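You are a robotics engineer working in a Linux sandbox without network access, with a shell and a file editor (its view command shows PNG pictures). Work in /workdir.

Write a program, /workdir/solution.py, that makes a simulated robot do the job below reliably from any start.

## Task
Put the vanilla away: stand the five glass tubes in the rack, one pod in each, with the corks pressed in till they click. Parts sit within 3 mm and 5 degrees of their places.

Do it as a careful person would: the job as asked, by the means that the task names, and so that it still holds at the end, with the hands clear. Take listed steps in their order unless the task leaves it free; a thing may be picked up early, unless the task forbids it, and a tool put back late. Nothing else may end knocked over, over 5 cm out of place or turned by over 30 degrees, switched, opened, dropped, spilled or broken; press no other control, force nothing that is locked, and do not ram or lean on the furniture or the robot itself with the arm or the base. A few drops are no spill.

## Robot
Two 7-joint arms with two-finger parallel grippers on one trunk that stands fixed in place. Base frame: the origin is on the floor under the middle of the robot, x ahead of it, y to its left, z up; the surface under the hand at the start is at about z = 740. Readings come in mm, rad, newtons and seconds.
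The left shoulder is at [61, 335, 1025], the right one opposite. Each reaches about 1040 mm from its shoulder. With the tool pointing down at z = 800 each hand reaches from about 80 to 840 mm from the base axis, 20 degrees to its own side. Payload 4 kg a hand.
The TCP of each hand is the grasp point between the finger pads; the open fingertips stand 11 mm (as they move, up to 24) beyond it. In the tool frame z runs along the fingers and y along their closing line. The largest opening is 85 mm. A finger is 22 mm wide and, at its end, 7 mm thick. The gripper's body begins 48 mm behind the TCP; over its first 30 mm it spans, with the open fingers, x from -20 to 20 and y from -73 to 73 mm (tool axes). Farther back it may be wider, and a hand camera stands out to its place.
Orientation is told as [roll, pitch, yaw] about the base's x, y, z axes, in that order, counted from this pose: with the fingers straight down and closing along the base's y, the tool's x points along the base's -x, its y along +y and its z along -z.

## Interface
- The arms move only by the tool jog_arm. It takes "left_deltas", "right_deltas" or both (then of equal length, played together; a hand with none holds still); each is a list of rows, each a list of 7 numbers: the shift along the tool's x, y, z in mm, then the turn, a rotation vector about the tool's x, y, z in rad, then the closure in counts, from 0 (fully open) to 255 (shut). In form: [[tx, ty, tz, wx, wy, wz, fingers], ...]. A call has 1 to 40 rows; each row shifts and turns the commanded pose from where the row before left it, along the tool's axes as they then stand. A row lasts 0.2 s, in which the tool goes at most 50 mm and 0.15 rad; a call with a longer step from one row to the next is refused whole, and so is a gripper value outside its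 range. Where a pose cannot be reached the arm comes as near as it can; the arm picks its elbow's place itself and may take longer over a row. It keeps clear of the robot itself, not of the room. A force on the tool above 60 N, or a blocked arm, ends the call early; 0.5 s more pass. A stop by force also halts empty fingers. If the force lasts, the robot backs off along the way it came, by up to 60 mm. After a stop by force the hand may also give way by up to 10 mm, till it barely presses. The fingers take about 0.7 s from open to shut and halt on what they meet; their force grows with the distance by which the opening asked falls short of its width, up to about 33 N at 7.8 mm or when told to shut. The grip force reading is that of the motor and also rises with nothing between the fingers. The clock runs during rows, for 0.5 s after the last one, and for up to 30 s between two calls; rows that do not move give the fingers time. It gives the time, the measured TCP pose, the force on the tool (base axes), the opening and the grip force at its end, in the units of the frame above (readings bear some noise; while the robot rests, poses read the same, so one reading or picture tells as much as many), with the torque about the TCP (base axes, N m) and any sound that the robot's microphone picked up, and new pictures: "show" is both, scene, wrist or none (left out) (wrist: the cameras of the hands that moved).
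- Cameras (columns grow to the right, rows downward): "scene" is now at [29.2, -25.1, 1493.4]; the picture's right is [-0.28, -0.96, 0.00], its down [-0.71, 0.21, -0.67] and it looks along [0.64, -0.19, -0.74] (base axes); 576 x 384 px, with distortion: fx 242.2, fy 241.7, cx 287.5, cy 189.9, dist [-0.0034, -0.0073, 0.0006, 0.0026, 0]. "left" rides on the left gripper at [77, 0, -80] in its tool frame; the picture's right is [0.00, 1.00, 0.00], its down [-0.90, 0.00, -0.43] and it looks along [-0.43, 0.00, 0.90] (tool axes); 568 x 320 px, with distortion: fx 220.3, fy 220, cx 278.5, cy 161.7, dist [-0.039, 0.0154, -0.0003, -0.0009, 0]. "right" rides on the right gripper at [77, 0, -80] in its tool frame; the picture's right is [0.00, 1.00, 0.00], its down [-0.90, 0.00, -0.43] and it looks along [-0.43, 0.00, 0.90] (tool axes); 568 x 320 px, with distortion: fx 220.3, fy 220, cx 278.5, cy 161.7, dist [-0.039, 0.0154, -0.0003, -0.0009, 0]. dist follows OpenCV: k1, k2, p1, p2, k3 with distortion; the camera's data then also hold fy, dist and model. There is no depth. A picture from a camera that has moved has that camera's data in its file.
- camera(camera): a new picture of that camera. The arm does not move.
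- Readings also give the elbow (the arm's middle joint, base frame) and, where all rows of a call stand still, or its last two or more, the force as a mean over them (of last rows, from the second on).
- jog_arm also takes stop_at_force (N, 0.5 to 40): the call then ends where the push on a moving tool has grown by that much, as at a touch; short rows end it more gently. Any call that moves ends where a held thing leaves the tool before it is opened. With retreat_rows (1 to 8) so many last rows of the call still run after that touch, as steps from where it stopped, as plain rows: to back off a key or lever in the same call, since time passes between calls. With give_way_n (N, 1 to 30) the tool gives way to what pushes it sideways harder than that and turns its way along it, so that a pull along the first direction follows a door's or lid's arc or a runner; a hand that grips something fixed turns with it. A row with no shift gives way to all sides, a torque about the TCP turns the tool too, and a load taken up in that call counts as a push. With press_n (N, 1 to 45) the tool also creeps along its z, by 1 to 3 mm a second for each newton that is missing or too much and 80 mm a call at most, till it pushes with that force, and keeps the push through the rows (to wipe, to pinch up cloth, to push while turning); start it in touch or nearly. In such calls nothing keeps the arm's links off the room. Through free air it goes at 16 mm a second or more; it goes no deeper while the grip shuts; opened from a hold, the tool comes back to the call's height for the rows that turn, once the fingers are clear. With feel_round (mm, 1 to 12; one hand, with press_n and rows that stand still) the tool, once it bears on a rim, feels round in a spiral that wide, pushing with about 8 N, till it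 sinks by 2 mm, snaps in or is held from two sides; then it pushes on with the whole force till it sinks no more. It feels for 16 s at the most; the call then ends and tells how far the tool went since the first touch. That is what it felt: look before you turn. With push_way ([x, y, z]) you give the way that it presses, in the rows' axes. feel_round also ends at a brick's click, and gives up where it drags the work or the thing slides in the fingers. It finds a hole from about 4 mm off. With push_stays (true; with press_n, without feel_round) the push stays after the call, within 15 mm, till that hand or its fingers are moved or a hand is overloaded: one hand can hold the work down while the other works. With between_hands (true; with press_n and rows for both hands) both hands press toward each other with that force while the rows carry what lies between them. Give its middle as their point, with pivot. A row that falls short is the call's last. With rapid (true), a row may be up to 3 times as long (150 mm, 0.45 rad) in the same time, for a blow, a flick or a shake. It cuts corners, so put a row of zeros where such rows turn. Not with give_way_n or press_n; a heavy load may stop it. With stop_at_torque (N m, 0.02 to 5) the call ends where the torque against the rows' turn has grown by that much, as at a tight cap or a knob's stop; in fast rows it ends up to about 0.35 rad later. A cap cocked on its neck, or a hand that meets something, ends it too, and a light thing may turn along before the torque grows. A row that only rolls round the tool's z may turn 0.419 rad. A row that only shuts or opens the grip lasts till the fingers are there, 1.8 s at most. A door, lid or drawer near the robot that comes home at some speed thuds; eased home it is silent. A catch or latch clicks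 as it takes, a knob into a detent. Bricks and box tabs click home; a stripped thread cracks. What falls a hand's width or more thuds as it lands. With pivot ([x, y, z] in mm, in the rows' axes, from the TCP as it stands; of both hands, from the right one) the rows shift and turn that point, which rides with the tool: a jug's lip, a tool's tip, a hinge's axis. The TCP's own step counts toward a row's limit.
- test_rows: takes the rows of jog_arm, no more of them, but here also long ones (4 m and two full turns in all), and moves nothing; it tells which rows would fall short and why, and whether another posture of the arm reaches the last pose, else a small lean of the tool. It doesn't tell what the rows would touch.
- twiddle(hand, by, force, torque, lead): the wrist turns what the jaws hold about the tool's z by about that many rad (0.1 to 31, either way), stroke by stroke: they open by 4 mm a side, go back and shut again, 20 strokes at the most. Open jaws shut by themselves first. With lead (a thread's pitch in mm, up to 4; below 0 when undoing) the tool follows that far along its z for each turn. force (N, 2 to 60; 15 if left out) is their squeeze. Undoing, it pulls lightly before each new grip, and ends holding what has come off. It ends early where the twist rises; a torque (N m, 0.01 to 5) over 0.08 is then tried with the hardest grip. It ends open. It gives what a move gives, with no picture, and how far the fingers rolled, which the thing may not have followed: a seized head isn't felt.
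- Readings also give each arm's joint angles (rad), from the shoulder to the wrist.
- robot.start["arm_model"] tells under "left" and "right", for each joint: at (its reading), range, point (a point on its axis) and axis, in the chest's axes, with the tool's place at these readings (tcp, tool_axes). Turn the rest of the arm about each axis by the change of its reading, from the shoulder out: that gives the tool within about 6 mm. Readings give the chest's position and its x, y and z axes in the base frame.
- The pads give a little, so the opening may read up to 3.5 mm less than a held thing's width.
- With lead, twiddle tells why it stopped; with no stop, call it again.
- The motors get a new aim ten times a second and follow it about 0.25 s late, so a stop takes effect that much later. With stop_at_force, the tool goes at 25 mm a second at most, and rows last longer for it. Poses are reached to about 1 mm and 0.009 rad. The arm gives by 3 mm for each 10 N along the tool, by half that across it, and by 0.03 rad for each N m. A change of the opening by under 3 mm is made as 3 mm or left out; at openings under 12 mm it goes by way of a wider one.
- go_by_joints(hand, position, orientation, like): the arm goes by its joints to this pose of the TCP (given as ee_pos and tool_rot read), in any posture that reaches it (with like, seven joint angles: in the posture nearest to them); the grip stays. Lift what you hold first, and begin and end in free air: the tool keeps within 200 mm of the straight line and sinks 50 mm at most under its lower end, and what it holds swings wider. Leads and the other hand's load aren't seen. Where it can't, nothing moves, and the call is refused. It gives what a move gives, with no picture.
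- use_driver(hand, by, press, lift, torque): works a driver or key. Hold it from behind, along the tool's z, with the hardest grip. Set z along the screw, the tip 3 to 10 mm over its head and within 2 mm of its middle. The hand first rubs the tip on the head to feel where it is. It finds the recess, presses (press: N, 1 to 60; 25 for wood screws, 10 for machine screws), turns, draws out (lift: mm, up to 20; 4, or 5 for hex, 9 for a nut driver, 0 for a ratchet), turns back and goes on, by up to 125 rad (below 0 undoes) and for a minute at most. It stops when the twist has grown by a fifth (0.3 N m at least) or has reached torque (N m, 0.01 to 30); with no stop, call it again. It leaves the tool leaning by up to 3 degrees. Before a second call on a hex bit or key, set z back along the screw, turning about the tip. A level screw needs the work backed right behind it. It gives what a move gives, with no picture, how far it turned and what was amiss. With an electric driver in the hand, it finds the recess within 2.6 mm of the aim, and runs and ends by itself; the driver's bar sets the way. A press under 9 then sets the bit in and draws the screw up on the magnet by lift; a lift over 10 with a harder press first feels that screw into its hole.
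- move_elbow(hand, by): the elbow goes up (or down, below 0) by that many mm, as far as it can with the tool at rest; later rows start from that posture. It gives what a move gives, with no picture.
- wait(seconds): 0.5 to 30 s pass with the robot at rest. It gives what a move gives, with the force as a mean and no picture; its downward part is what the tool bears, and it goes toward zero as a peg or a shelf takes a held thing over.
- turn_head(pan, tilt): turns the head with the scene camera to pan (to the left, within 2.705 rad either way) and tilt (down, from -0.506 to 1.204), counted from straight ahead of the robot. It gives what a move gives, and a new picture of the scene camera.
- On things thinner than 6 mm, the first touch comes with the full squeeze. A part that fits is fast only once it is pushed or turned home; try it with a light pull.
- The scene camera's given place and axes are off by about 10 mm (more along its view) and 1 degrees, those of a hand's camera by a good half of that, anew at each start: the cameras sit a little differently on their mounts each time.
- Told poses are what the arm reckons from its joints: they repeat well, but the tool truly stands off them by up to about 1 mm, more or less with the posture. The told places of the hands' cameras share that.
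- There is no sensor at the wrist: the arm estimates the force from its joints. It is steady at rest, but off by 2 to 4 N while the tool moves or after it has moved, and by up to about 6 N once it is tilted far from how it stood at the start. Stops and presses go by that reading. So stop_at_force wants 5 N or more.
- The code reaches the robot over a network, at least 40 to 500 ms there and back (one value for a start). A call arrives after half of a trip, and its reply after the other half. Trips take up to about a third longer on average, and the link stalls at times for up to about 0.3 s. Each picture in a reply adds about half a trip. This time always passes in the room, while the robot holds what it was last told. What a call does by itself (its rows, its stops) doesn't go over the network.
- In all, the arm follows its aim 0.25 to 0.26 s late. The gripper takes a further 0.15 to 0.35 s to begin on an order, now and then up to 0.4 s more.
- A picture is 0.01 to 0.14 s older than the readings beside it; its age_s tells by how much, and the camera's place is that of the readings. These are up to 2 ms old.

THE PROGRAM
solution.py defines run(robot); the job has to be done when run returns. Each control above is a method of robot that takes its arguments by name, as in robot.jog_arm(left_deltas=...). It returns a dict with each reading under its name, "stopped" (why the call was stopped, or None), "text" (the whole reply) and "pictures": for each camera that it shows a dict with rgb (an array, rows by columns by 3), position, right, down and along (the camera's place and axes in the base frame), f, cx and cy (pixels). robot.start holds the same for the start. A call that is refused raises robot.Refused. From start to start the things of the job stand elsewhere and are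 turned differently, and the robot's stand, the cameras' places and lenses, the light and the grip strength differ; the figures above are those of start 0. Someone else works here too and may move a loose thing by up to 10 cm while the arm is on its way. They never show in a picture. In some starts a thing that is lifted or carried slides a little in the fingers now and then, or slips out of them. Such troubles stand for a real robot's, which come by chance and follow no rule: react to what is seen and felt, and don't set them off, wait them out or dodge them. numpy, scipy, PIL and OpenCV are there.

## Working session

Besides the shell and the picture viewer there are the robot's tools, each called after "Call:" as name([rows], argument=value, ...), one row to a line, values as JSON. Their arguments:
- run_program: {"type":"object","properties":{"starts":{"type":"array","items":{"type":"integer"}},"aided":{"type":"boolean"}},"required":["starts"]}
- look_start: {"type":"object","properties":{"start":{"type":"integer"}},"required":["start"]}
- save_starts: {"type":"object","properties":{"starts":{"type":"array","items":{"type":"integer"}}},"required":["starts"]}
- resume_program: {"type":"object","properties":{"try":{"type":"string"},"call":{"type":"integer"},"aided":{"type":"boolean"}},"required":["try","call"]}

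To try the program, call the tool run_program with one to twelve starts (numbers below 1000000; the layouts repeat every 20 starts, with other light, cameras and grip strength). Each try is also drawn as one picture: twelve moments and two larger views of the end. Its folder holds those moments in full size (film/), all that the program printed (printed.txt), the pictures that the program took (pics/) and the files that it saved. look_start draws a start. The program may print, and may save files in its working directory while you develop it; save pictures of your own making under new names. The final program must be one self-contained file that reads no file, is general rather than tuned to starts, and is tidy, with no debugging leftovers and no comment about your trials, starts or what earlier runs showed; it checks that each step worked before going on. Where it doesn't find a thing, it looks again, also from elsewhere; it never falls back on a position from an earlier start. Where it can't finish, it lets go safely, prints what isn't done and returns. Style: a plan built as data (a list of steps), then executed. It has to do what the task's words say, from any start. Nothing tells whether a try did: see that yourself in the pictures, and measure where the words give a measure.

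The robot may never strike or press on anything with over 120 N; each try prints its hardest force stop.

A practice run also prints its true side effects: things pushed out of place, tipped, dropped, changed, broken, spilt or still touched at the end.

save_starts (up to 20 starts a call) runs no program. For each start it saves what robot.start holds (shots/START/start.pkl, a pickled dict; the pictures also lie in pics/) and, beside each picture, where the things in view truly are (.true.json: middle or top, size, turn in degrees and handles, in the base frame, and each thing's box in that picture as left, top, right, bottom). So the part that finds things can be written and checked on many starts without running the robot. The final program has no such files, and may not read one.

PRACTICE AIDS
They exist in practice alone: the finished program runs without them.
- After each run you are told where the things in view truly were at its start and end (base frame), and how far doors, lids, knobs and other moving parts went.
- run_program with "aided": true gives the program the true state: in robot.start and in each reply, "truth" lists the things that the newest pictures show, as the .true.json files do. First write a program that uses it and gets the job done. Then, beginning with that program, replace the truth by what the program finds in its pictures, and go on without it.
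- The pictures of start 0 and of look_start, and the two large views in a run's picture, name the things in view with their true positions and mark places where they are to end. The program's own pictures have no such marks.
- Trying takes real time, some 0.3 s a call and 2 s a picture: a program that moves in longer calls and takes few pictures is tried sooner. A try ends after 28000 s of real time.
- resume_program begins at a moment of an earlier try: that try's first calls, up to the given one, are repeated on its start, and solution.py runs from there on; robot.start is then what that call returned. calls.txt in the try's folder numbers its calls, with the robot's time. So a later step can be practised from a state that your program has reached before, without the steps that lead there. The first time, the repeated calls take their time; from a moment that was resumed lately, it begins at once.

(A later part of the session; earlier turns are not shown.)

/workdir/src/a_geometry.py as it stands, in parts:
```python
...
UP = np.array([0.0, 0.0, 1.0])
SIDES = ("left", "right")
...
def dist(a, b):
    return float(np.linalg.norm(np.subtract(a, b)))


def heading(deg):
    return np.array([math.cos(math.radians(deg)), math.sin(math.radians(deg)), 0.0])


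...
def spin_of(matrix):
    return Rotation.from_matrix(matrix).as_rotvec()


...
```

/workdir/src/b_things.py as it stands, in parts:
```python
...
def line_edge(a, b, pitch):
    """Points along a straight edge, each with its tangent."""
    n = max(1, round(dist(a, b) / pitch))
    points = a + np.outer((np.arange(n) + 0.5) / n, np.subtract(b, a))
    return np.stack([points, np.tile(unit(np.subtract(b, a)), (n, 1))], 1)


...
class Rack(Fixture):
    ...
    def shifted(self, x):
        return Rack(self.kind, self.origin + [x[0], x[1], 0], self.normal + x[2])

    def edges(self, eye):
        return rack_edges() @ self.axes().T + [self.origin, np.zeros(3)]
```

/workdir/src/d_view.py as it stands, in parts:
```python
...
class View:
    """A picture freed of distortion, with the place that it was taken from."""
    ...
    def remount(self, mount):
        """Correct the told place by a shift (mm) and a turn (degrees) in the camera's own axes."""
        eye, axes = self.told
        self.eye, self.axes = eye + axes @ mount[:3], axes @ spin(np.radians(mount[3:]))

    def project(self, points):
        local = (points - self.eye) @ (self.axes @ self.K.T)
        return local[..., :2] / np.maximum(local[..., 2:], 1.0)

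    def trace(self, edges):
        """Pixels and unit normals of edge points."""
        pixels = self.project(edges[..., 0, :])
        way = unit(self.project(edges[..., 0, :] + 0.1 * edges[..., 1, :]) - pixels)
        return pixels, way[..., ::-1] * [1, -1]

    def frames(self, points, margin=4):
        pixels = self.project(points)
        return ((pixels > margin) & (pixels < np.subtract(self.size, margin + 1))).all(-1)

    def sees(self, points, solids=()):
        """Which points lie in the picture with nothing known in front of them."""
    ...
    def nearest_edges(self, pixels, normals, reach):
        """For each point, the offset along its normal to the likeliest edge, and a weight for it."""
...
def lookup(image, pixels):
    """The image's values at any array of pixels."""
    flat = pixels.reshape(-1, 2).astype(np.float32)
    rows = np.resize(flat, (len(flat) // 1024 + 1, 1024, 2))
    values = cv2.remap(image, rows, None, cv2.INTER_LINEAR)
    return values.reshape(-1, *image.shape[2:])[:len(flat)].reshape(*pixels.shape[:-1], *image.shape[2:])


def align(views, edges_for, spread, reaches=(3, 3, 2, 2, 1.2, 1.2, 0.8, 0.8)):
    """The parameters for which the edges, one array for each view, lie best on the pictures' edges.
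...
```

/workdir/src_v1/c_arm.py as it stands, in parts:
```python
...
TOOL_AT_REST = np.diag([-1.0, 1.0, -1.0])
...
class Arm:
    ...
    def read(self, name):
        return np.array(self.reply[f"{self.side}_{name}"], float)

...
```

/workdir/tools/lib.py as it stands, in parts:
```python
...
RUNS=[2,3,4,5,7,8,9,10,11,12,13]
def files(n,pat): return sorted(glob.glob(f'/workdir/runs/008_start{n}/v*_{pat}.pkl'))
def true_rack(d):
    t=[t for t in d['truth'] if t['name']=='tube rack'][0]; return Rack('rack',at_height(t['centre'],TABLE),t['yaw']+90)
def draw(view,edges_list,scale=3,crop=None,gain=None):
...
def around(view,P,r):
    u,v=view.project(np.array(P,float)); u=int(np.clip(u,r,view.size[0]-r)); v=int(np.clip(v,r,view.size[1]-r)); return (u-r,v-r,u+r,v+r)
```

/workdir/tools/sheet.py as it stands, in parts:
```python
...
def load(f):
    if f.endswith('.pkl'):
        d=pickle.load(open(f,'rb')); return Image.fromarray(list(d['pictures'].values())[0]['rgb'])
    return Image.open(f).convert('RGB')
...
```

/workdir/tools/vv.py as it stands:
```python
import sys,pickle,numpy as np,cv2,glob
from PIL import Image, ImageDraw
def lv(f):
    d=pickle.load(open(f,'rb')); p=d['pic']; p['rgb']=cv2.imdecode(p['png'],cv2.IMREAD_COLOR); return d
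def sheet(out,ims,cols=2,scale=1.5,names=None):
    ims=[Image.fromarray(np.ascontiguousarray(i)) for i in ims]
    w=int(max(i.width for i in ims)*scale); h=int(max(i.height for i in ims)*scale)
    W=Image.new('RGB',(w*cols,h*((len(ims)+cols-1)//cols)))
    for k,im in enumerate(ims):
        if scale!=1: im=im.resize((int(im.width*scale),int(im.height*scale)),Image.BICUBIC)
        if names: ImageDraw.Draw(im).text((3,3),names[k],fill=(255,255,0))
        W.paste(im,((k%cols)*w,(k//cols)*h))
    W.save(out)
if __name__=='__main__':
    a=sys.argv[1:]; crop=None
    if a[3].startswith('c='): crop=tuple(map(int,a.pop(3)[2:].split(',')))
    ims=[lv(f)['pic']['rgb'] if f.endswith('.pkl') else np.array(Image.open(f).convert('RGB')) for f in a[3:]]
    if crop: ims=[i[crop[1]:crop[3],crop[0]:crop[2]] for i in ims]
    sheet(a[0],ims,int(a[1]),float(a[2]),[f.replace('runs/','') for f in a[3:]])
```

View /workdir/out/a.png

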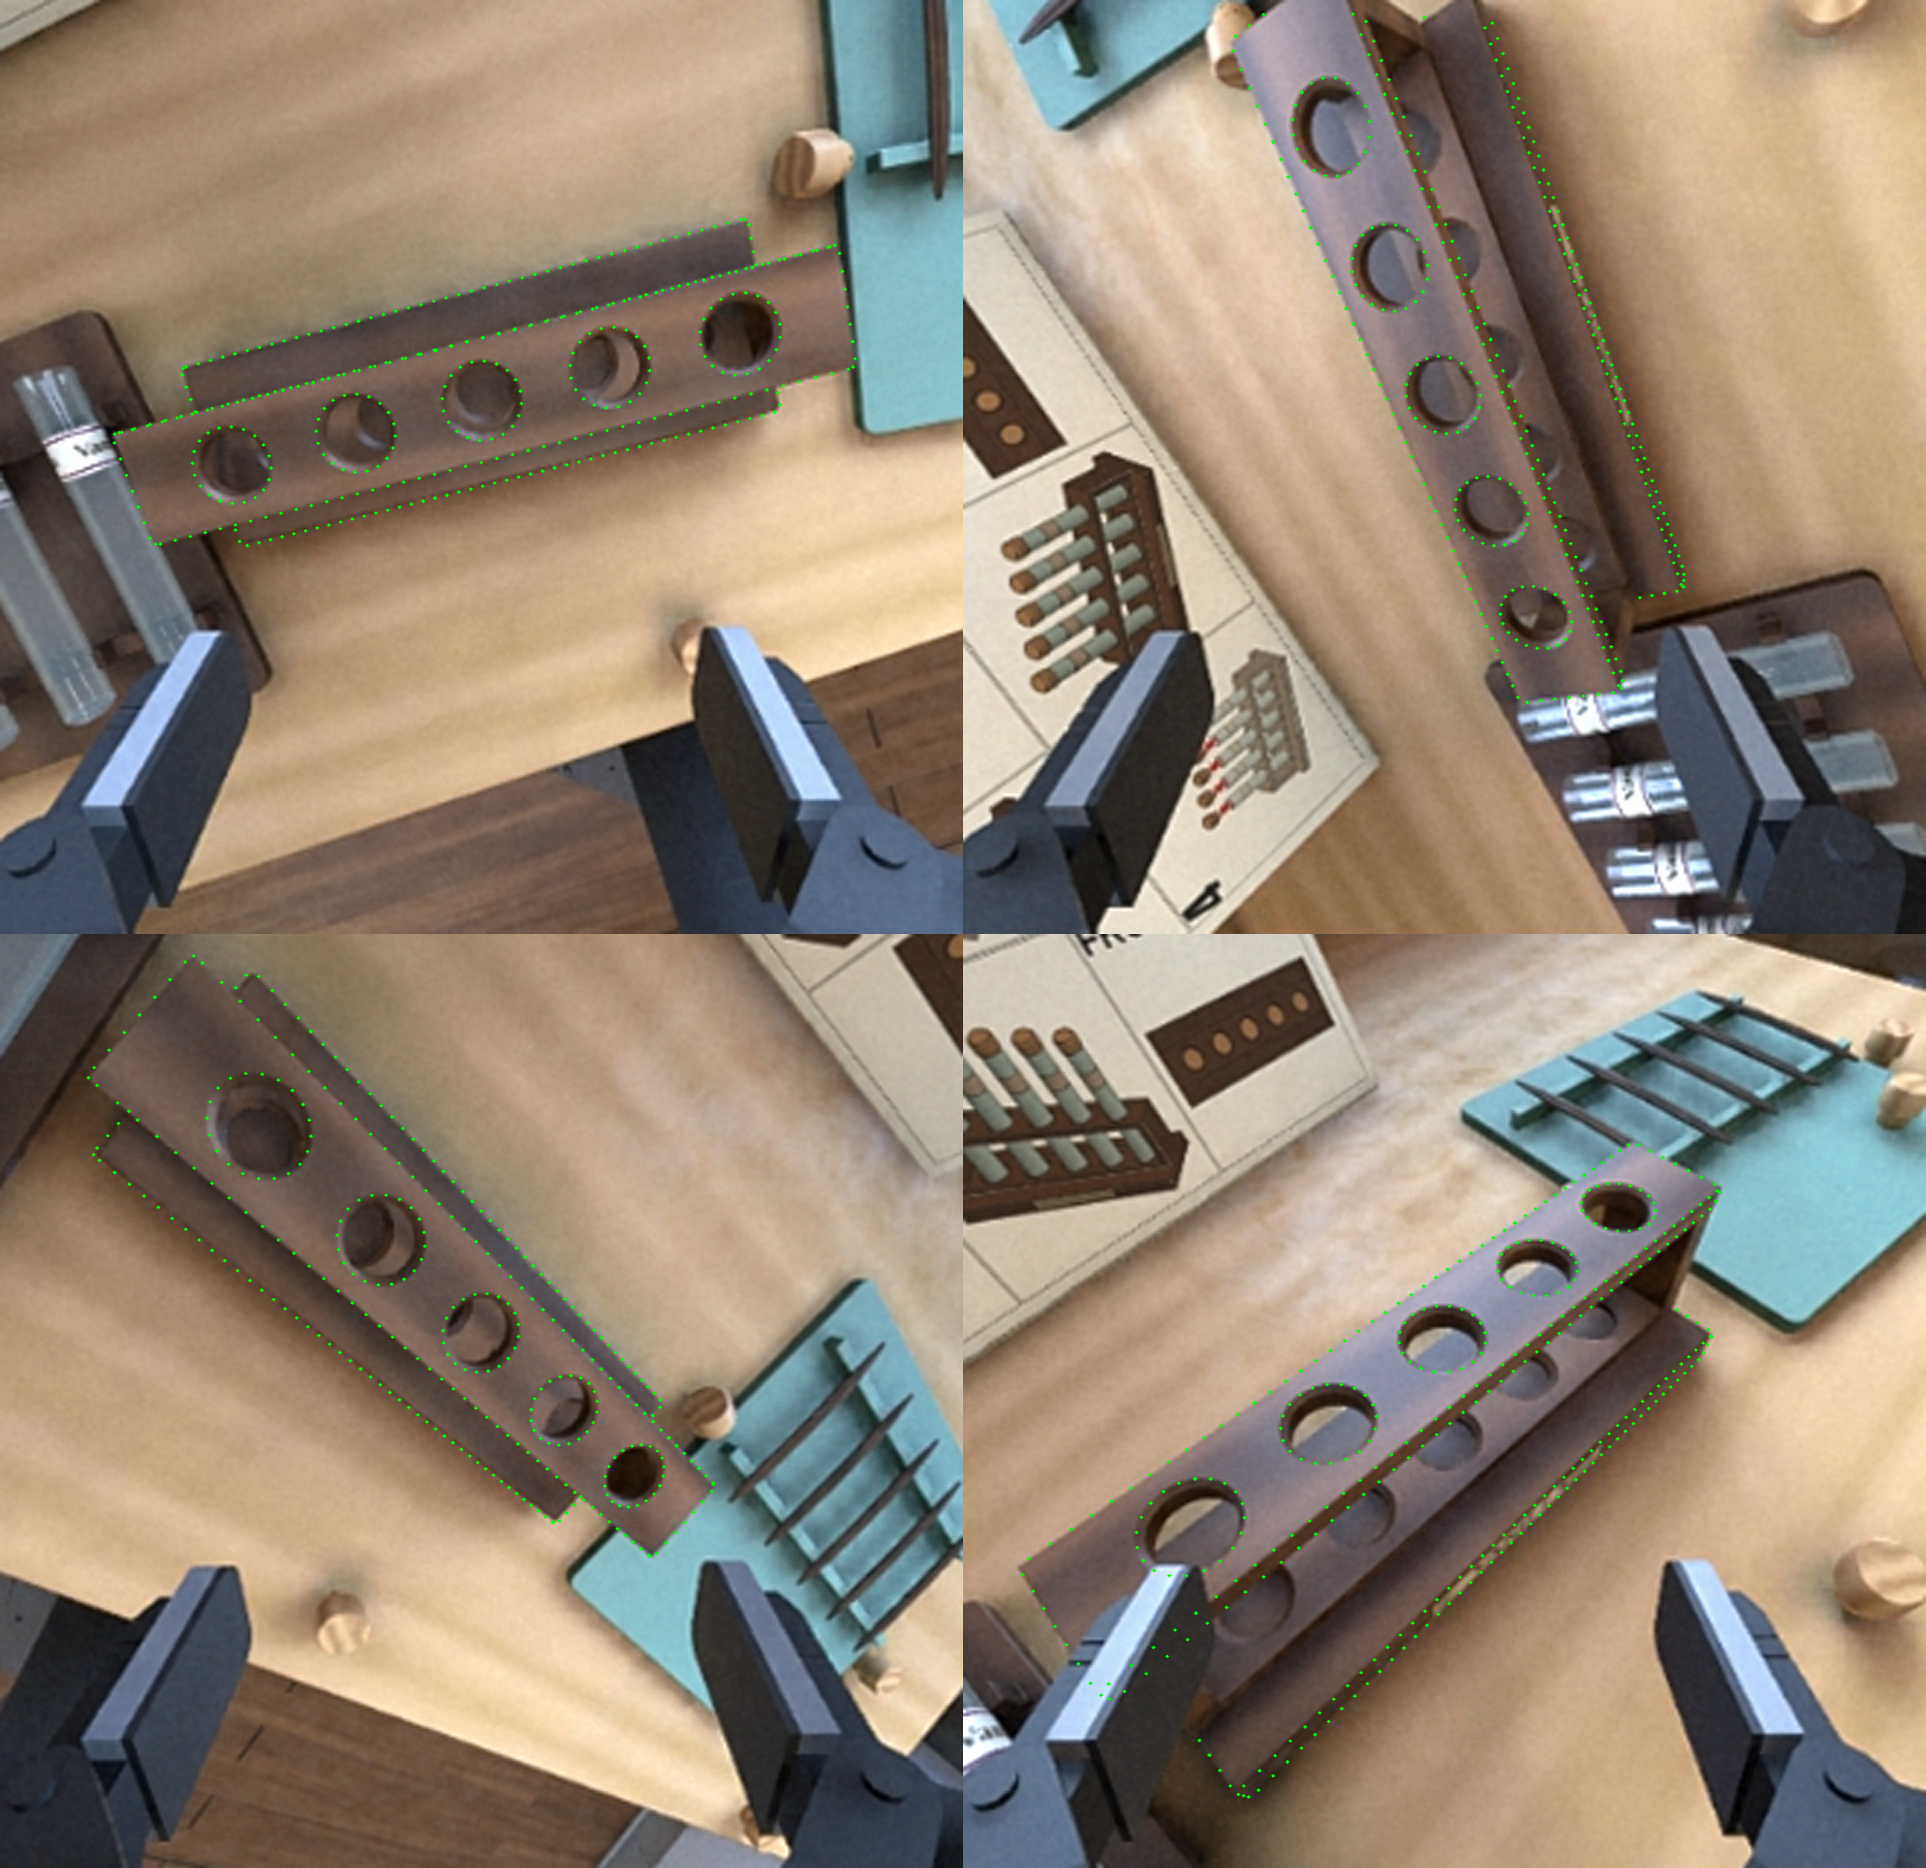

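```bash
cd /workdir && cat >> tools/lib.py <<'E'
def tool_pose(d,side):
    r=d['readings']; return np.array(r[side+'_ee_pos']),Rotation.from_euler('xyz',r[side+'_tool_rot']).as_matrix()@TOOL_AT_REST
def mounts(): return pickle.load(open('/workdir/out/mounts.pkl','rb'))
def plane_img(v,o,u,w,ur,wr,res):
    a=np.arange(ur[0],ur[1],res); b=np.arange(wr[0],wr[1],res)
    return lookup(v.rgb,v.project(np.array(o,float)+a[None,:,None]*u+b[:,None,None]*w))
def gridded(im,ur,vr,res,step=10,gain=None):
    if gain is None: gain=230/np.percentile(im,99)
    im=np.ascontiguousarray(np.clip(im*gain,0,255).astype(np.uint8))
    for u in range(int(np.ceil(ur[0]/step))*step,int(np.ceil(ur[1])),step):
        x=int(round((u-ur[0])/res)); im[:,x:x+1][::4]=(0,255,255); cv2.putText(im,str(u),(x+1,10),0,0.36,(255,255,0))
    for v in range(int(np.ceil(vr[0]/step))*step,int(np.ceil(vr[1])),step):
        y=int(round((v-vr[0])/res)); im[y:y+1,::4]=(0,255,255); cv2.putText(im,str(v),(1,y-1),0,0.36,(255,255,0))
    return im
E
cat > /tmp/f1.py <<'E'
exec(open('/workdir/tools/lib.py').read())
M=mounts(); acc=[]; acc2=[]
for n in RUNS:
    for side in SIDES:
        for f in files(n,'calib_'+side):
            d=lv(f); v=View(d['pic'],M[n,side]); p,R=tool_pose(d,side)
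            acc.append(plane_img(v,p+R[:,0]*11,R[:,1],-R[:,2],(-80,80),(-25,55),.1))
a=np.mean(acc,0)
sheet('out/a.png',[gridded(a,(-80,80),(-25,55),.1,5)],1,1)
E
python /tmp/f1.py
```

```text
(no output)
```

View /workdir/out/a.png

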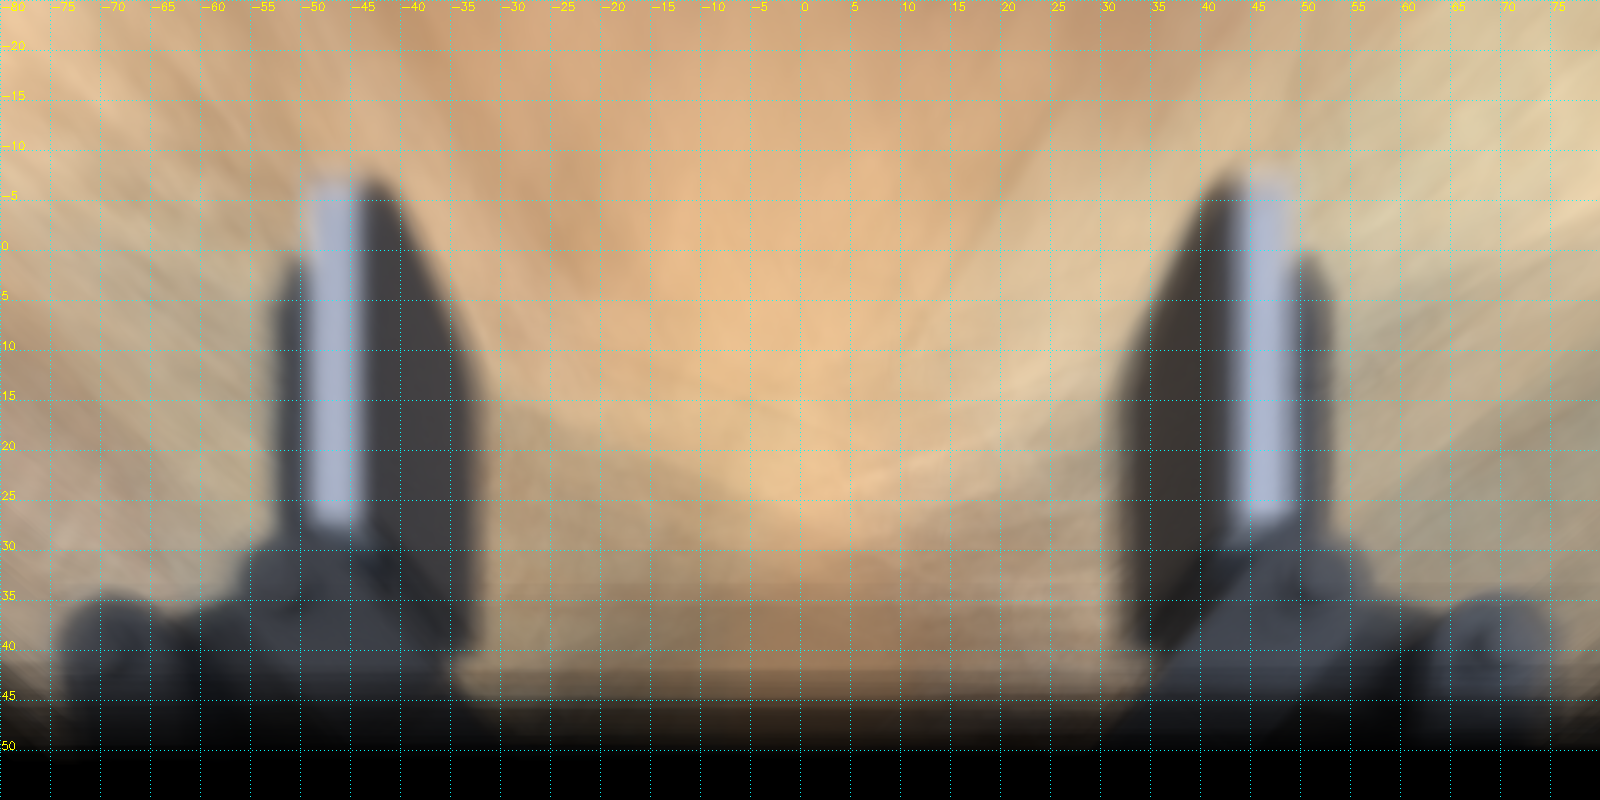

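```bash
cd /workdir && cat > /tmp/cal2.py <<'E'
exec(open('/workdir/tools/lib.py').read())
PAD=np.array([[(-11,42.5,5),(-11,42.5,-24)],[(11,43.8,5),(11,43.8,-25)],[(11,49,6),(11,49,-25)],[(11,44.5,7.3),(11,48,7.3)],[(11,44.5,-27.5),(11,48,-27.5)],[(-8,42.5,10),(8,42.5,10)]],float)
AX=[1,1,1,2,2,2]
def pads():
    es=[line_edge(a*[1,s,1],b*[1,s,1],1.5 if i<3 else .8) for s in (1,-1) for i,(a,b) in enumerate(PAD)]
    return np.vstack(es),np.hstack([[i]*len(e) for i,e in enumerate(es)])
def calib(views,poses,rack,x0,reaches,use=True):
    for v in views: v.remount(x0[:6])
    seen=[v.sees(rack.edges(v.eye)[:,0],[rack]) for v in views]
    E=pads()[0]; F=[E@R.T+[p,np.zeros(3)] for p,R in poses]
    def edges_for(x):
        x=x+x0; r=rack.shifted(x[6:])
        for v in views: v.remount(x[:6])
        return [np.vstack([r.edges(v.eye)[s],f]) if use else r.edges(v.eye)[s] for v,s,f in zip(views,seen,F)]
    x=x0+align(views,edges_for,[5,5,5,1,1,1,10,10,3],reaches)
    return x,F
data={}
for n in RUNS:
    for side in SIDES:
        D=[lv(f) for f in files(n,'calib_'+side)]
        views=[View(d['pic']) for d in D]; rack=true_rack(D[0]); poses=[tool_pose(d,side) for d in D]
        data[n,side]=[views,poses,rack,calib(views,poses,rack,np.zeros(9),(8,8,6,5,4,3,3,2,2,1.2,1.2,.8,.8,.8),False)[0]]
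X0=np.array([d[3] for d in data.values()]); print('rack only',X0[:,6:].mean(0),X0[:,6:].std(0))
for it in range(4):
    res=[]; X=[]
    for k,(views,poses,rack,x0) in data.items():
        x,F=calib(views,poses,rack,x0,(4,3,3,2,2,1.2,1.2,.8,.8)); X.append(x); idx=pads()[1]
        for v,f,(p,R) in zip(views,F,poses):
            px,nn=v.trace(f); o,w=v.nearest_edges(px,nn,1.5); row=[]
            for i in range(12):
                g=f.copy(); g[:,0]+=R[:,AX[i%6]]*(.1 if i<6 or AX[i%6]==2 else -.1); J=((v.trace(g)[0]-px)*nn).sum(1)/.1; m=idx==i
                row.append((o*w/J)[m].sum()/w[m].sum())
            res.append(row)
    res=np.array(res); X=np.array(X); m=np.median(res,0); print(it,m,res.std(0),'\n  ',X[:,6:].mean(0),X[:,6:].std(0),(X-X0)[:,:6].mean(0),(X-X0)[:,:6].std(0))
    for i in range(6): PAD[i,:,AX[i]]+=(m[i]+m[i+6])/2
print(PAD); print(X[:,6:].reshape(-1,6)); print('mean of both',X[:,6:].reshape(-1,2,3).mean(1).std(0))
M={}
for k,x in zip(data,X): M[k]=x[:6]; r=data[k][2].shifted(x[6:]); M[k+('rack',)]=(r.origin,r.normal)
pickle.dump(M,open('out/mounts.pkl','wb'))
E
python /tmp/cal2.py
```

```text
rack only [ 0.13 -0.09 -0.22] [0.75 0.89 0.42]
0 [ 0.01 -0.01  0.01 -0.32  0.    0.18  0.03 -0.    0.03 -0.4   0.01 -0.03] [0.59 0.51 0.59 0.89 0.47 1.26 0.51 0.46 0.62 1.01 0.53 1.21] 
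   [ 0.12 -0.06 -0.25] [0.72 0.86 0.38] [ 0.03  0.23  0.09  0.05 -0.01  0.03] [0.8  0.73 0.45 0.15 0.18 0.34]
1 [-0.01 -0.01  0.   -0.04 -0.    0.12  0.02  0.02  0.02 -0.1  -0.05 -0.01] [0.6  0.51 0.58 0.86 0.49 1.23 0.51 0.46 0.6  0.96 0.53 1.2 ] 
   [ 0.13 -0.05 -0.28] [0.72 0.86 0.41] [ 0.06  0.21  0.13  0.05 -0.02  0.05] [0.81 0.73 0.45 0.15 0.19 0.36]
2 [-0.02 -0.01  0.   -0.02  0.01  0.08  0.03  0.02  0.02 -0.06 -0.02 -0.05] [0.6  0.51 0.58 0.91 0.48 1.24 0.51 0.46 0.6  0.98 0.53 1.21] 
   [ 0.13 -0.06 -0.27] [0.72 0.86 0.39] [ 0.05  0.2   0.12  0.05 -0.02  0.05] [0.8  0.72 0.45 0.15 0.19 0.35]
3 [-0.01 -0.01  0.   -0.    0.01  0.06  0.02  0.01  0.01 -0.01 -0.01 -0.07] [0.6  0.51 0.58 0.91 0.48 1.25 0.51 0.46 0.6  0.99 0.53 1.21] 
   [ 0.13 -0.06 -0.27] [0.72 0.86 0.39] [ 0.05  0.2   0.12  0.05 -0.02  0.05] [0.79 0.72 0.45 0.15 0.18 0.35]
[[[-11.    42.54   5.  ]
  [-11.    42.54 -24.  ]]

 [[ 11.    43.8    5.  ]
  [ 11.    43.8  -25.  ]]

 [[ 11.    49.05   6.  ]
  [ 11.    49.05 -25.  ]]

 [[ 11.    44.5    6.83]
  [ 11.    48.     6.83]]

 [[ 11.    44.5  -27.52]
  [ 11.    48.   -27.52]]

 [[ -8.    42.5   10.14]
  [  8.    42.5   10.14]]]
[[ 0.62  0.29 -0.51  0.81 -1.21 -0.64]
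 [-1.39 -0.56 -0.25 -0.22 -0.05 -0.46]
 [-0.07 -1.12 -0.36  0.21  0.21 -0.08]
 [ 2.06 -0.54 -0.2  -0.1  -0.04  0.42]
 [ 0.41  1.39  0.19  1.19  0.34 -0.09]
 [-0.48  1.38 -0.31  0.47 -0.78 -1.01]
 [ 0.6  -0.1  -0.33 -0.11 -0.54 -0.25]
 [ 0.22 -0.79 -1.19 -0.   -0.73 -0.3 ]
 [-0.73 -1.85 -0.55 -0.19  1.01  0.15]
 [-0.15  0.43 -0.29  0.81 -0.07 -0.25]
 [-0.77  0.87  0.55 -0.34  1.26 -0.2 ]]
mean of both [0.55 0.56 0.29]/tmp/cal2.py:32: RuntimeWarning: divide by zero encountered in divide
  row.append((o*w/J)[m].sum()/w[m].sum())
/tmp/cal2.py:32: RuntimeWarning: invalid value encountered in divide
  row.append((o*w/J)[m].sum()/w[m].sum())
```

```bash
cd /workdir && cat > /tmp/c3.py <<'E'
exec(open('/workdir/tools/lib.py').read())
np.set_printoptions(precision=4)
rows=[]
for n in range(20):
    s=pickle.load(open(f'shots/{n}/start.pkl','rb'))
    for side in SIDES:
        p,R=tool_pose({'readings':s},side); c=s['pictures'][side]
        rows.append(np.r_[R.T@(c['position']-p),R.T@c['right'],R.T@c['down'],R.T@c['along']])
rows=np.array(rows); print(rows.mean(0)); print(rows.std(0))
m=rows.mean(0); A=m[3:].reshape(3,3).T
np.set_printoptions(precision=2)
for n in (2,3,4,12):
  out=[]
  for f in files(n,'*_left')[:14]:
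    d=lv(f); c=d['pic']; p,R=tool_pose(d,'left'); R2=np.column_stack([c['right'],c['down'],c['along']])@A.T; p2=c['position']-R2@m[:3]
    out.append(f"{dist(p,p2):.1f}/{np.degrees(np.linalg.norm(spin_of(R.T@R2))):.2f}")
  print(n,' '.join(out))
E
python /tmp/c3.py; sed -n 1,12p runs/008_start4/calls.txt | cut -c1-200
```

```text
[ 77.0413  -0.0125 -80.38     0.0001   1.      -0.0002  -0.9025  -0.      -0.4307  -0.4307   0.0002   0.9025]
[0.7969 0.6538 0.3357 0.0013 0.     0.0009 0.0004 0.0012 0.0009 0.0009 0.001  0.0004]
2 1.2/0.12 0.8/0.17 1.7/0.30 1.4/0.20 1.6/0.10 1.3/0.12 1.1/0.10 1.2/0.08 1.0/0.16 1.0/0.27 1.3/0.05 1.0/0.06 1.2/0.08 1.0/0.18
3 1.8/0.12 2.1/0.09 1.7/0.04 1.6/0.04 1.3/0.13 2.0/0.14 1.5/0.13 1.3/0.12 0.9/0.11 1.4/0.10 2.1/0.06 1.4/0.04 1.6/0.10 0.9/0.07
4 1.2/0.26 1.2/0.25 0.9/0.15 1.5/0.15 0.9/0.20 1.2/0.18 2.5/0.17 1.2/0.20 1.4/0.09 1.6/0.29 1.8/0.20 1.8/0.23 0.8/0.23 2.1/0.15
12 0.8/0.23 1.2/0.14 0.9/0.18 1.0/0.05 1.4/0.20 1.9/0.16 1.6/0.22 1.3/0.22 0.5/0.39 1.7/0.20 1.2/0.14 1.0/0.25 0.9/0.25 0.3/0.27
1 5.8 s jog_arm
2 6.2 s camera
3 12.4 s jog_arm
4 12.9 s camera
5 13.5 s camera
6 16.4 s jog_arm
7 16.9 s camera
8 20.8 s jog_arm
9 21.4 s camera
10 27.0 s jog_arm
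11 31.2 s go_by_joints
12 31.7 s camera
```

```bash
cd /workdir && cat > /tmp/c4.py <<'E'
exec(open('/workdir/tools/lib.py').read())
A=np.array([[0,1,0],[-.9025,0,-.4307],[-.4307,0,.9025]]).T
def rel(r,c,side):
    p,R=tool_pose({'readings':r},side); return np.r_[R.T@(c['position']-p),np.degrees(spin_of(R.T@np.column_stack([c['right'],c['down'],c['along']])@A.T))]
for n in (2,3,4,5,12):
  s=pickle.load(open(f'shots/{n}/start.pkl','rb'))
  for side in SIDES:
    D=[lv(f) for f in files(n,'*_'+side)]
    X=np.array([rel(d['readings'],d['pic'],side) for d in D]); old=np.array([d['tag'].startswith(('seen','after')) for d in D])
    print(n,side,'start',rel(s,s['pictures'][side],side),'\n   fresh',X[~old].mean(0),X[~old].std(0),'\n   rested',X[old].mean(0),X[old].std(0))
E
python /tmp/c4.py; grep -A3 -E "^(5[0-9]) " runs/008_start4/printed.txt | head -5; cat runs/008_start4/pics/000_left.json; ls runs/008_start4/pics | head -12
```

```text
2 left start [ 76.14   1.19 -80.15  -0.05   0.1    0.08] 
   fresh [ 77.29  -1.05 -80.21  -0.05   0.01   0.05] [0.41 0.42 0.34 0.07 0.08 0.07] 
   rested [ 75.96   0.27 -80.37  -0.02   0.11   0.05] [0.12 0.16 0.19 0.04 0.03 0.03]
2 right start [ 76.3   -0.06 -80.6   -0.01   0.1    0.04] 
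   fresh [ 77.59   0.08 -80.23  -0.04  -0.01   0.04] [0.33 0.35 0.57 0.07 0.06 0.05] 
   rested [ 76.38   0.88 -80.02   0.     0.02   0.02] [0.18 0.19 0.19 0.05 0.02 0.02]
3 left start [ 78.2   -0.4  -79.9    0.03   0.02  -0.06] 
   fresh [ 76.28   0.65 -80.25  -0.03   0.01  -0.01] [0.92 0.49 0.29 0.05 0.06 0.06] 
   rested [ 78.13   0.18 -80.29   0.01   0.01  -0.03] [0.17 0.14 0.11 0.01 0.03 0.03]
3 right start [ 77.4    0.52 -80.7    0.02   0.02  -0.02] 
   fresh [ 76.77  -0.6  -80.6   -0.01   0.    -0.01] [0.58 0.28 0.47 0.05 0.06 0.04] 
   rested [ 77.63   0.57 -80.68   0.02   0.04  -0.01] [0.12 0.11 0.1  0.01 0.03 0.03]
4 left start [ 77.4   -0.9  -79.9    0.02  -0.09  -0.07] 
   fresh [ 76.7    0.86 -79.69   0.04   0.12  -0.01] [0.51 0.41 0.42 0.07 0.1  0.07] 
   rested [ 77.93  -0.61 -79.79   0.06  -0.08   0.01] [0.13 0.2  0.18 0.05 0.03 0.03]
4 right start [ 77.4    0.2  -80.5   -0.    -0.13  -0.04] 
   fresh [ 76.64  -0.08 -80.6    0.02   0.15  -0.07] [0.53 0.45 0.48 0.12 0.08 0.09] 
   rested [ 77.21   0.1  -80.76  -0.1    0.01  -0.05] [0.1  0.08 0.13 0.03 0.04 0.02]
5 left start [ 75.44   0.4  -80.35   0.09   0.03   0.1 ] 
   fresh [ 77.71  -0.49 -79.6   -0.07   0.07   0.06] [0.89 0.71 0.5  0.06 0.06 0.08] 
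   rested [ 75.6   -0.68 -79.7    0.1    0.1    0.07] [0.18 0.13 0.09 0.04 0.02 0.03]
5 right start [ 76.46  -0.59 -80.85   0.05  -0.08   0.14] 
   fresh [ 77.49   0.77 -80.6   -0.08   0.07   0.05] [0.41 0.3  0.38 0.06 0.07 0.07] 
   rested [ 76.03   0.44 -80.82  -0.    -0.09   0.01] [0.23 0.09 0.15 0.05 0.02 0.01]
12 left start [ 77.5    0.8  -80.1    0.03  -0.08  -0.04] 
   fresh [ 76.5   -0.64 -80.34   0.     0.16   0.02] [0.48 0.55 0.48 0.07 0.1  0.07] 
   rested [ 76.65   0.61 -80.62   0.08   0.01   0.02] [0.22 0.13 0.15 0.01 0.03 0.03]
12 right start [ 76.8    0.5  -80.5    0.    -0.09   0.04] 
   fresh [ 77.36  -0.32 -80.2   -0.03   0.1   -0.05] [0.34 0.52 0.64 0.07 0.08 0.06] 
   rested [ 77.14   0.98 -79.97   0.    -0.07  -0.05] [0.19 0.07 0.16 0.03 0.03 0.02]
50 123.7 jog l carry 19 [597.1, 34.7, 955.4] w 23.6 F [0.8, -0.2, 4.0] [-0.29, 1.1, -0.62, 2.16, 0.78, -1.19, 0.39]  
      HELD 7 tube [-24.4  -0.2  13.9] tilt 0 tool x from up 0.0
     planned [-0.27, 1.07, -0.59, 2.18, 0.77, -1.21, 0.37] miss [0.802 0.002] h 945.5
53 126.1 jog l insert 1 [598.8, 35.3, 940.5] w 23.6 F [0.6, -0.6, 4.2] [-0.28, 1.13, -0.61, 2.15, 0.79, -1.2, 0.41]  
54 130.7 jog l insert 9 [597.9, 35.5, 862.8] w 23.6 F [2.3, -0.2, 6.5] [-0.26, 1.34, -0.53, 2.07, 0.88, -1.28, 0.48] stopped in row 9 (left hand): the force on the tool changed by as much as was asked; the commanded pose now li 
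{"position": [351.3, 165.1, 1136.6], "right": [-0.0013, 1.0, -0.0004], "down": [0.9018, 0.0013, 0.4322], "along": [0.4322, 0.0002, -0.9018], "f": 220.3, "cx": 278.5, "cy": 161.7, "fy": 220.0, "dist": [-0.039, 0.0154, -0.0003, -0.0009, 0], "model": "radial", "age_s": 0.032}000_left.json
000_left.png
000_right.json
000_right.png
000_scene.json
000_scene.png
003_left.json
003_left.png
006_right.json
006_right.png
007_scene.json
007_scene.png
```

```bash
cd /workdir && cat >> tools/lib.py <<'E'
CAM_A=np.array([[0,1,0],[-.9025,0,-.4307],[-.4307,0,.9025]]).T
def hand_view(d,mount=np.zeros(6)):
    p,R=tool_pose(d,d['cam']); c=dict(d['pic']); c['position']=p+R@[77,0,-80.3]
    for i,k in enumerate(('right','down','along')): c[k]=R@CAM_A[:,i]
    return View(c,mount)
E
sed -i "s/views=\[View(d\['pic'\]) for d in D\]/views=[hand_view(d) for d in D]/" /tmp/cal2.py && python /tmp/cal2.py 2>/dev/null
```

```text
rack only [-0.12 -0.2  -0.27] [0.51 0.78 0.38]
0 [ 0.01  0.04 -0.03 -0.52  0.02  0.04  0.    0.05 -0.04 -0.58  0.05  0.01] [0.07 0.07 0.04 0.29 0.06 0.18 0.09 0.05 0.04 0.24 0.05 0.13] 
   [-0.13 -0.16 -0.17] [0.48 0.65 0.27] [ 0.04  0.33  0.18  0.07  0.01 -0.1 ] [0.68 1.2  0.5  0.24 0.15 0.29]
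1 [ 0.01  0.    0.    0.01 -0.01  0.01 -0.    0.   -0.   -0.04  0.03 -0.01] [0.07 0.07 0.04 0.24 0.06 0.18 0.09 0.05 0.04 0.23 0.05 0.13] 
   [-0.14 -0.15 -0.17] [0.48 0.64 0.27] [ 0.04  0.32  0.19  0.07  0.01 -0.1 ] [0.68 1.21 0.5  0.24 0.15 0.29]
2 [ 0.   -0.    0.01  0.02 -0.01  0.02 -0.01  0.   -0.   -0.02  0.03  0.  ] [0.07 0.07 0.04 0.24 0.06 0.18 0.1  0.05 0.04 0.23 0.05 0.13] 
   [-0.14 -0.15 -0.17] [0.48 0.65 0.27] [ 0.04  0.31  0.2   0.07  0.01 -0.1 ] [0.68 1.21 0.5  0.24 0.15 0.29]
3 [ 0.01 -0.    0.    0.03 -0.01  0.02 -0.    0.   -0.   -0.02  0.03 -0.  ] [0.07 0.07 0.04 0.24 0.06 0.18 0.09 0.05 0.04 0.22 0.05 0.13] 
   [-0.14 -0.15 -0.17] [0.48 0.65 0.27] [ 0.04  0.31  0.2   0.07  0.01 -0.1 ] [0.68 1.21 0.5  0.24 0.15 0.29]
[[[-11.    42.51   5.  ]
  [-11.    42.51 -24.  ]]

 [[ 11.    43.85   5.  ]
  [ 11.    43.85 -25.  ]]

 [[ 11.    48.96   6.  ]
  [ 11.    48.96 -25.  ]]

 [[ 11.    44.5    6.74]
  [ 11.    48.     6.74]]

 [[ 11.    44.5  -27.43]
  [ 11.    48.   -27.43]]

 [[ -8.    42.5   10.04]
  [  8.    42.5   10.04]]]
[[ 0.19 -0.5  -0.37 -0.01 -1.18 -0.67]
 [ 0.17 -0.29 -0.09 -0.14 -0.87 -0.51]
 [-0.27 -0.2   0.02  0.17 -0.28 -0.1 ]
 [ 0.14 -0.33  0.04 -1.47  1.11  0.18]
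 [-0.62  0.31 -0.21  0.4  -0.14 -0.28]
 [ 0.76  0.06 -0.17 -0.8  -1.39 -0.47]
 [-0.08  0.81  0.08 -0.29 -0.38 -0.34]
 [-0.9  -0.72 -0.56 -0.02 -0.05 -0.6 ]
 [-0.05 -0.32  0.26 -0.16  1.25  0.18]
 [ 0.24 -0.21 -0.01  0.34 -0.62 -0.14]
 [-0.29  0.08  0.03 -0.45  0.51  0.09]]
mean of both [0.26 0.44 0.24]
```

```bash
cd /workdir
cat >> tools/lib.py <<'E'
KIND = {'glass tube': 'tube', 'whole vanilla pod': 'pod', 'cork stopper': 'cork'}
def true_parts(d,kind=None):
    out=[]
    for t in d['truth']:
        k=KIND.get(t['name'])
        if k and kind in (None,k):
            c=np.array(t['centre']); a=math.radians(t['tilt']); c[2]=np.mean(t['foot_top_z']); out.append((k,c,heading(t['yaw']+90)*math.sin(a)+UP*math.cos(a),t))
    return out
E
cat > /tmp/g1.py <<'E'
exec(open('/workdir/tools/lib.py').read())
M=mounts(); ims=[]
for kind,side,tag,wr in (('tube','left','at_tube',18),('pod','right','at_pod',12)):
  for n in (5,7):
    f=files(n,f'{tag}_{side}')[2]; d=lv(f); v=hand_view(d,M[n,side]); p,R=tool_pose(d,side)
    k,c,a,t=min(true_parts(d,kind),key=lambda P:dist(P[1],p)); print(t)
    ims.append(gridded(plane_img(v,c,a,np.cross(UP,a),(-90,90),(-wr,wr),.1),(-90,90),(-wr,wr),.1,5))
W=np.vstack(ims); sheet('out/a.png',[W],1,1)
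ims=[]
for n in (4,11,13):
    c=[]
    for f in files(n,'*_left')+files(n,'*_right'):
        d=lv(f)
        for k,ce,a,t in true_parts(d,'cork'):
            if t['tilt']>30 and d['tag'] not in('lifted_cork',):
                v=hand_view(d,M[n,d['cam']])
                if v.frames(ce,30): c.append((dist(v.eye,ce),f,ce,t))
    c.sort(key=lambda r:r[0])
    for r in c[:8:2]:
        d=lv(r[1]); v=hand_view(d,M[n,d['cam']]); ims.append(draw(v,[],5,around(v,r[2],40)))
    print(c[0][3])
for n in (2,3,5,7,8,9,10,12):
    d=lv(files(n,'pre_cork_right')[1]); v=hand_view(d,M[n,'right']); p,R=tool_pose(d,'right'); k,c,a,t=min(true_parts(d,'cork'),key=lambda P:dist(P[1],p)); ims.append(draw(v,[],5,around(v,c,40)))
sheet('out/b.png',ims,4,1)
E
python /tmp/g1.py
```

```text
{'name': 'glass tube', 'centre': [685.0, 371.0, 766.0], 'size': [24.0, 23.0, 160.0], 'yaw': -79.0, 'tilt': 90, 'foot_top_z': [755.0, 778.0]}
{'name': 'glass tube', 'centre': [563.0, 361.0, 766.0], 'size': [24.0, 23.0, 160.0], 'yaw': -94.0, 'tilt': 90, 'foot_top_z': [755.0, 778.0]}
{'name': 'whole vanilla pod', 'centre': [698.0, -246.0, 764.0], 'size': [9.0, 5.0, 134.0], 'yaw': -90.0, 'tilt': 90, 'foot_top_z': [762.0, 767.0]}
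{'name': 'whole vanilla pod', 'centre': [598.0, -246.0, 764.0], 'size': [9.0, 5.0, 134.0], 'yaw': -90.0, 'tilt': 90, 'foot_top_z': [762.0, 767.0]}
{'name': 'cork stopper', 'centre': [654.0, -104.0, 753.0], 'size': [27.0, 27.0, 27.0], 'yaw': 4.0, 'tilt': 69, 'foot_top_z': [731.0, 775.0]}
{'name': 'cork stopper', 'centre': [614.0, -448.0, 753.0], 'size': [27.0, 27.0, 27.0], 'yaw': -179.0, 'tilt': 66, 'foot_top_z': [733.0, 773.0]}
{'name': 'cork stopper', 'centre': [490.0, -452.0, 753.0], 'size': [27.0, 27.0, 27.0], 'yaw': 167.0, 'tilt': 65, 'foot_top_z': [730.0, 775.0]}
```

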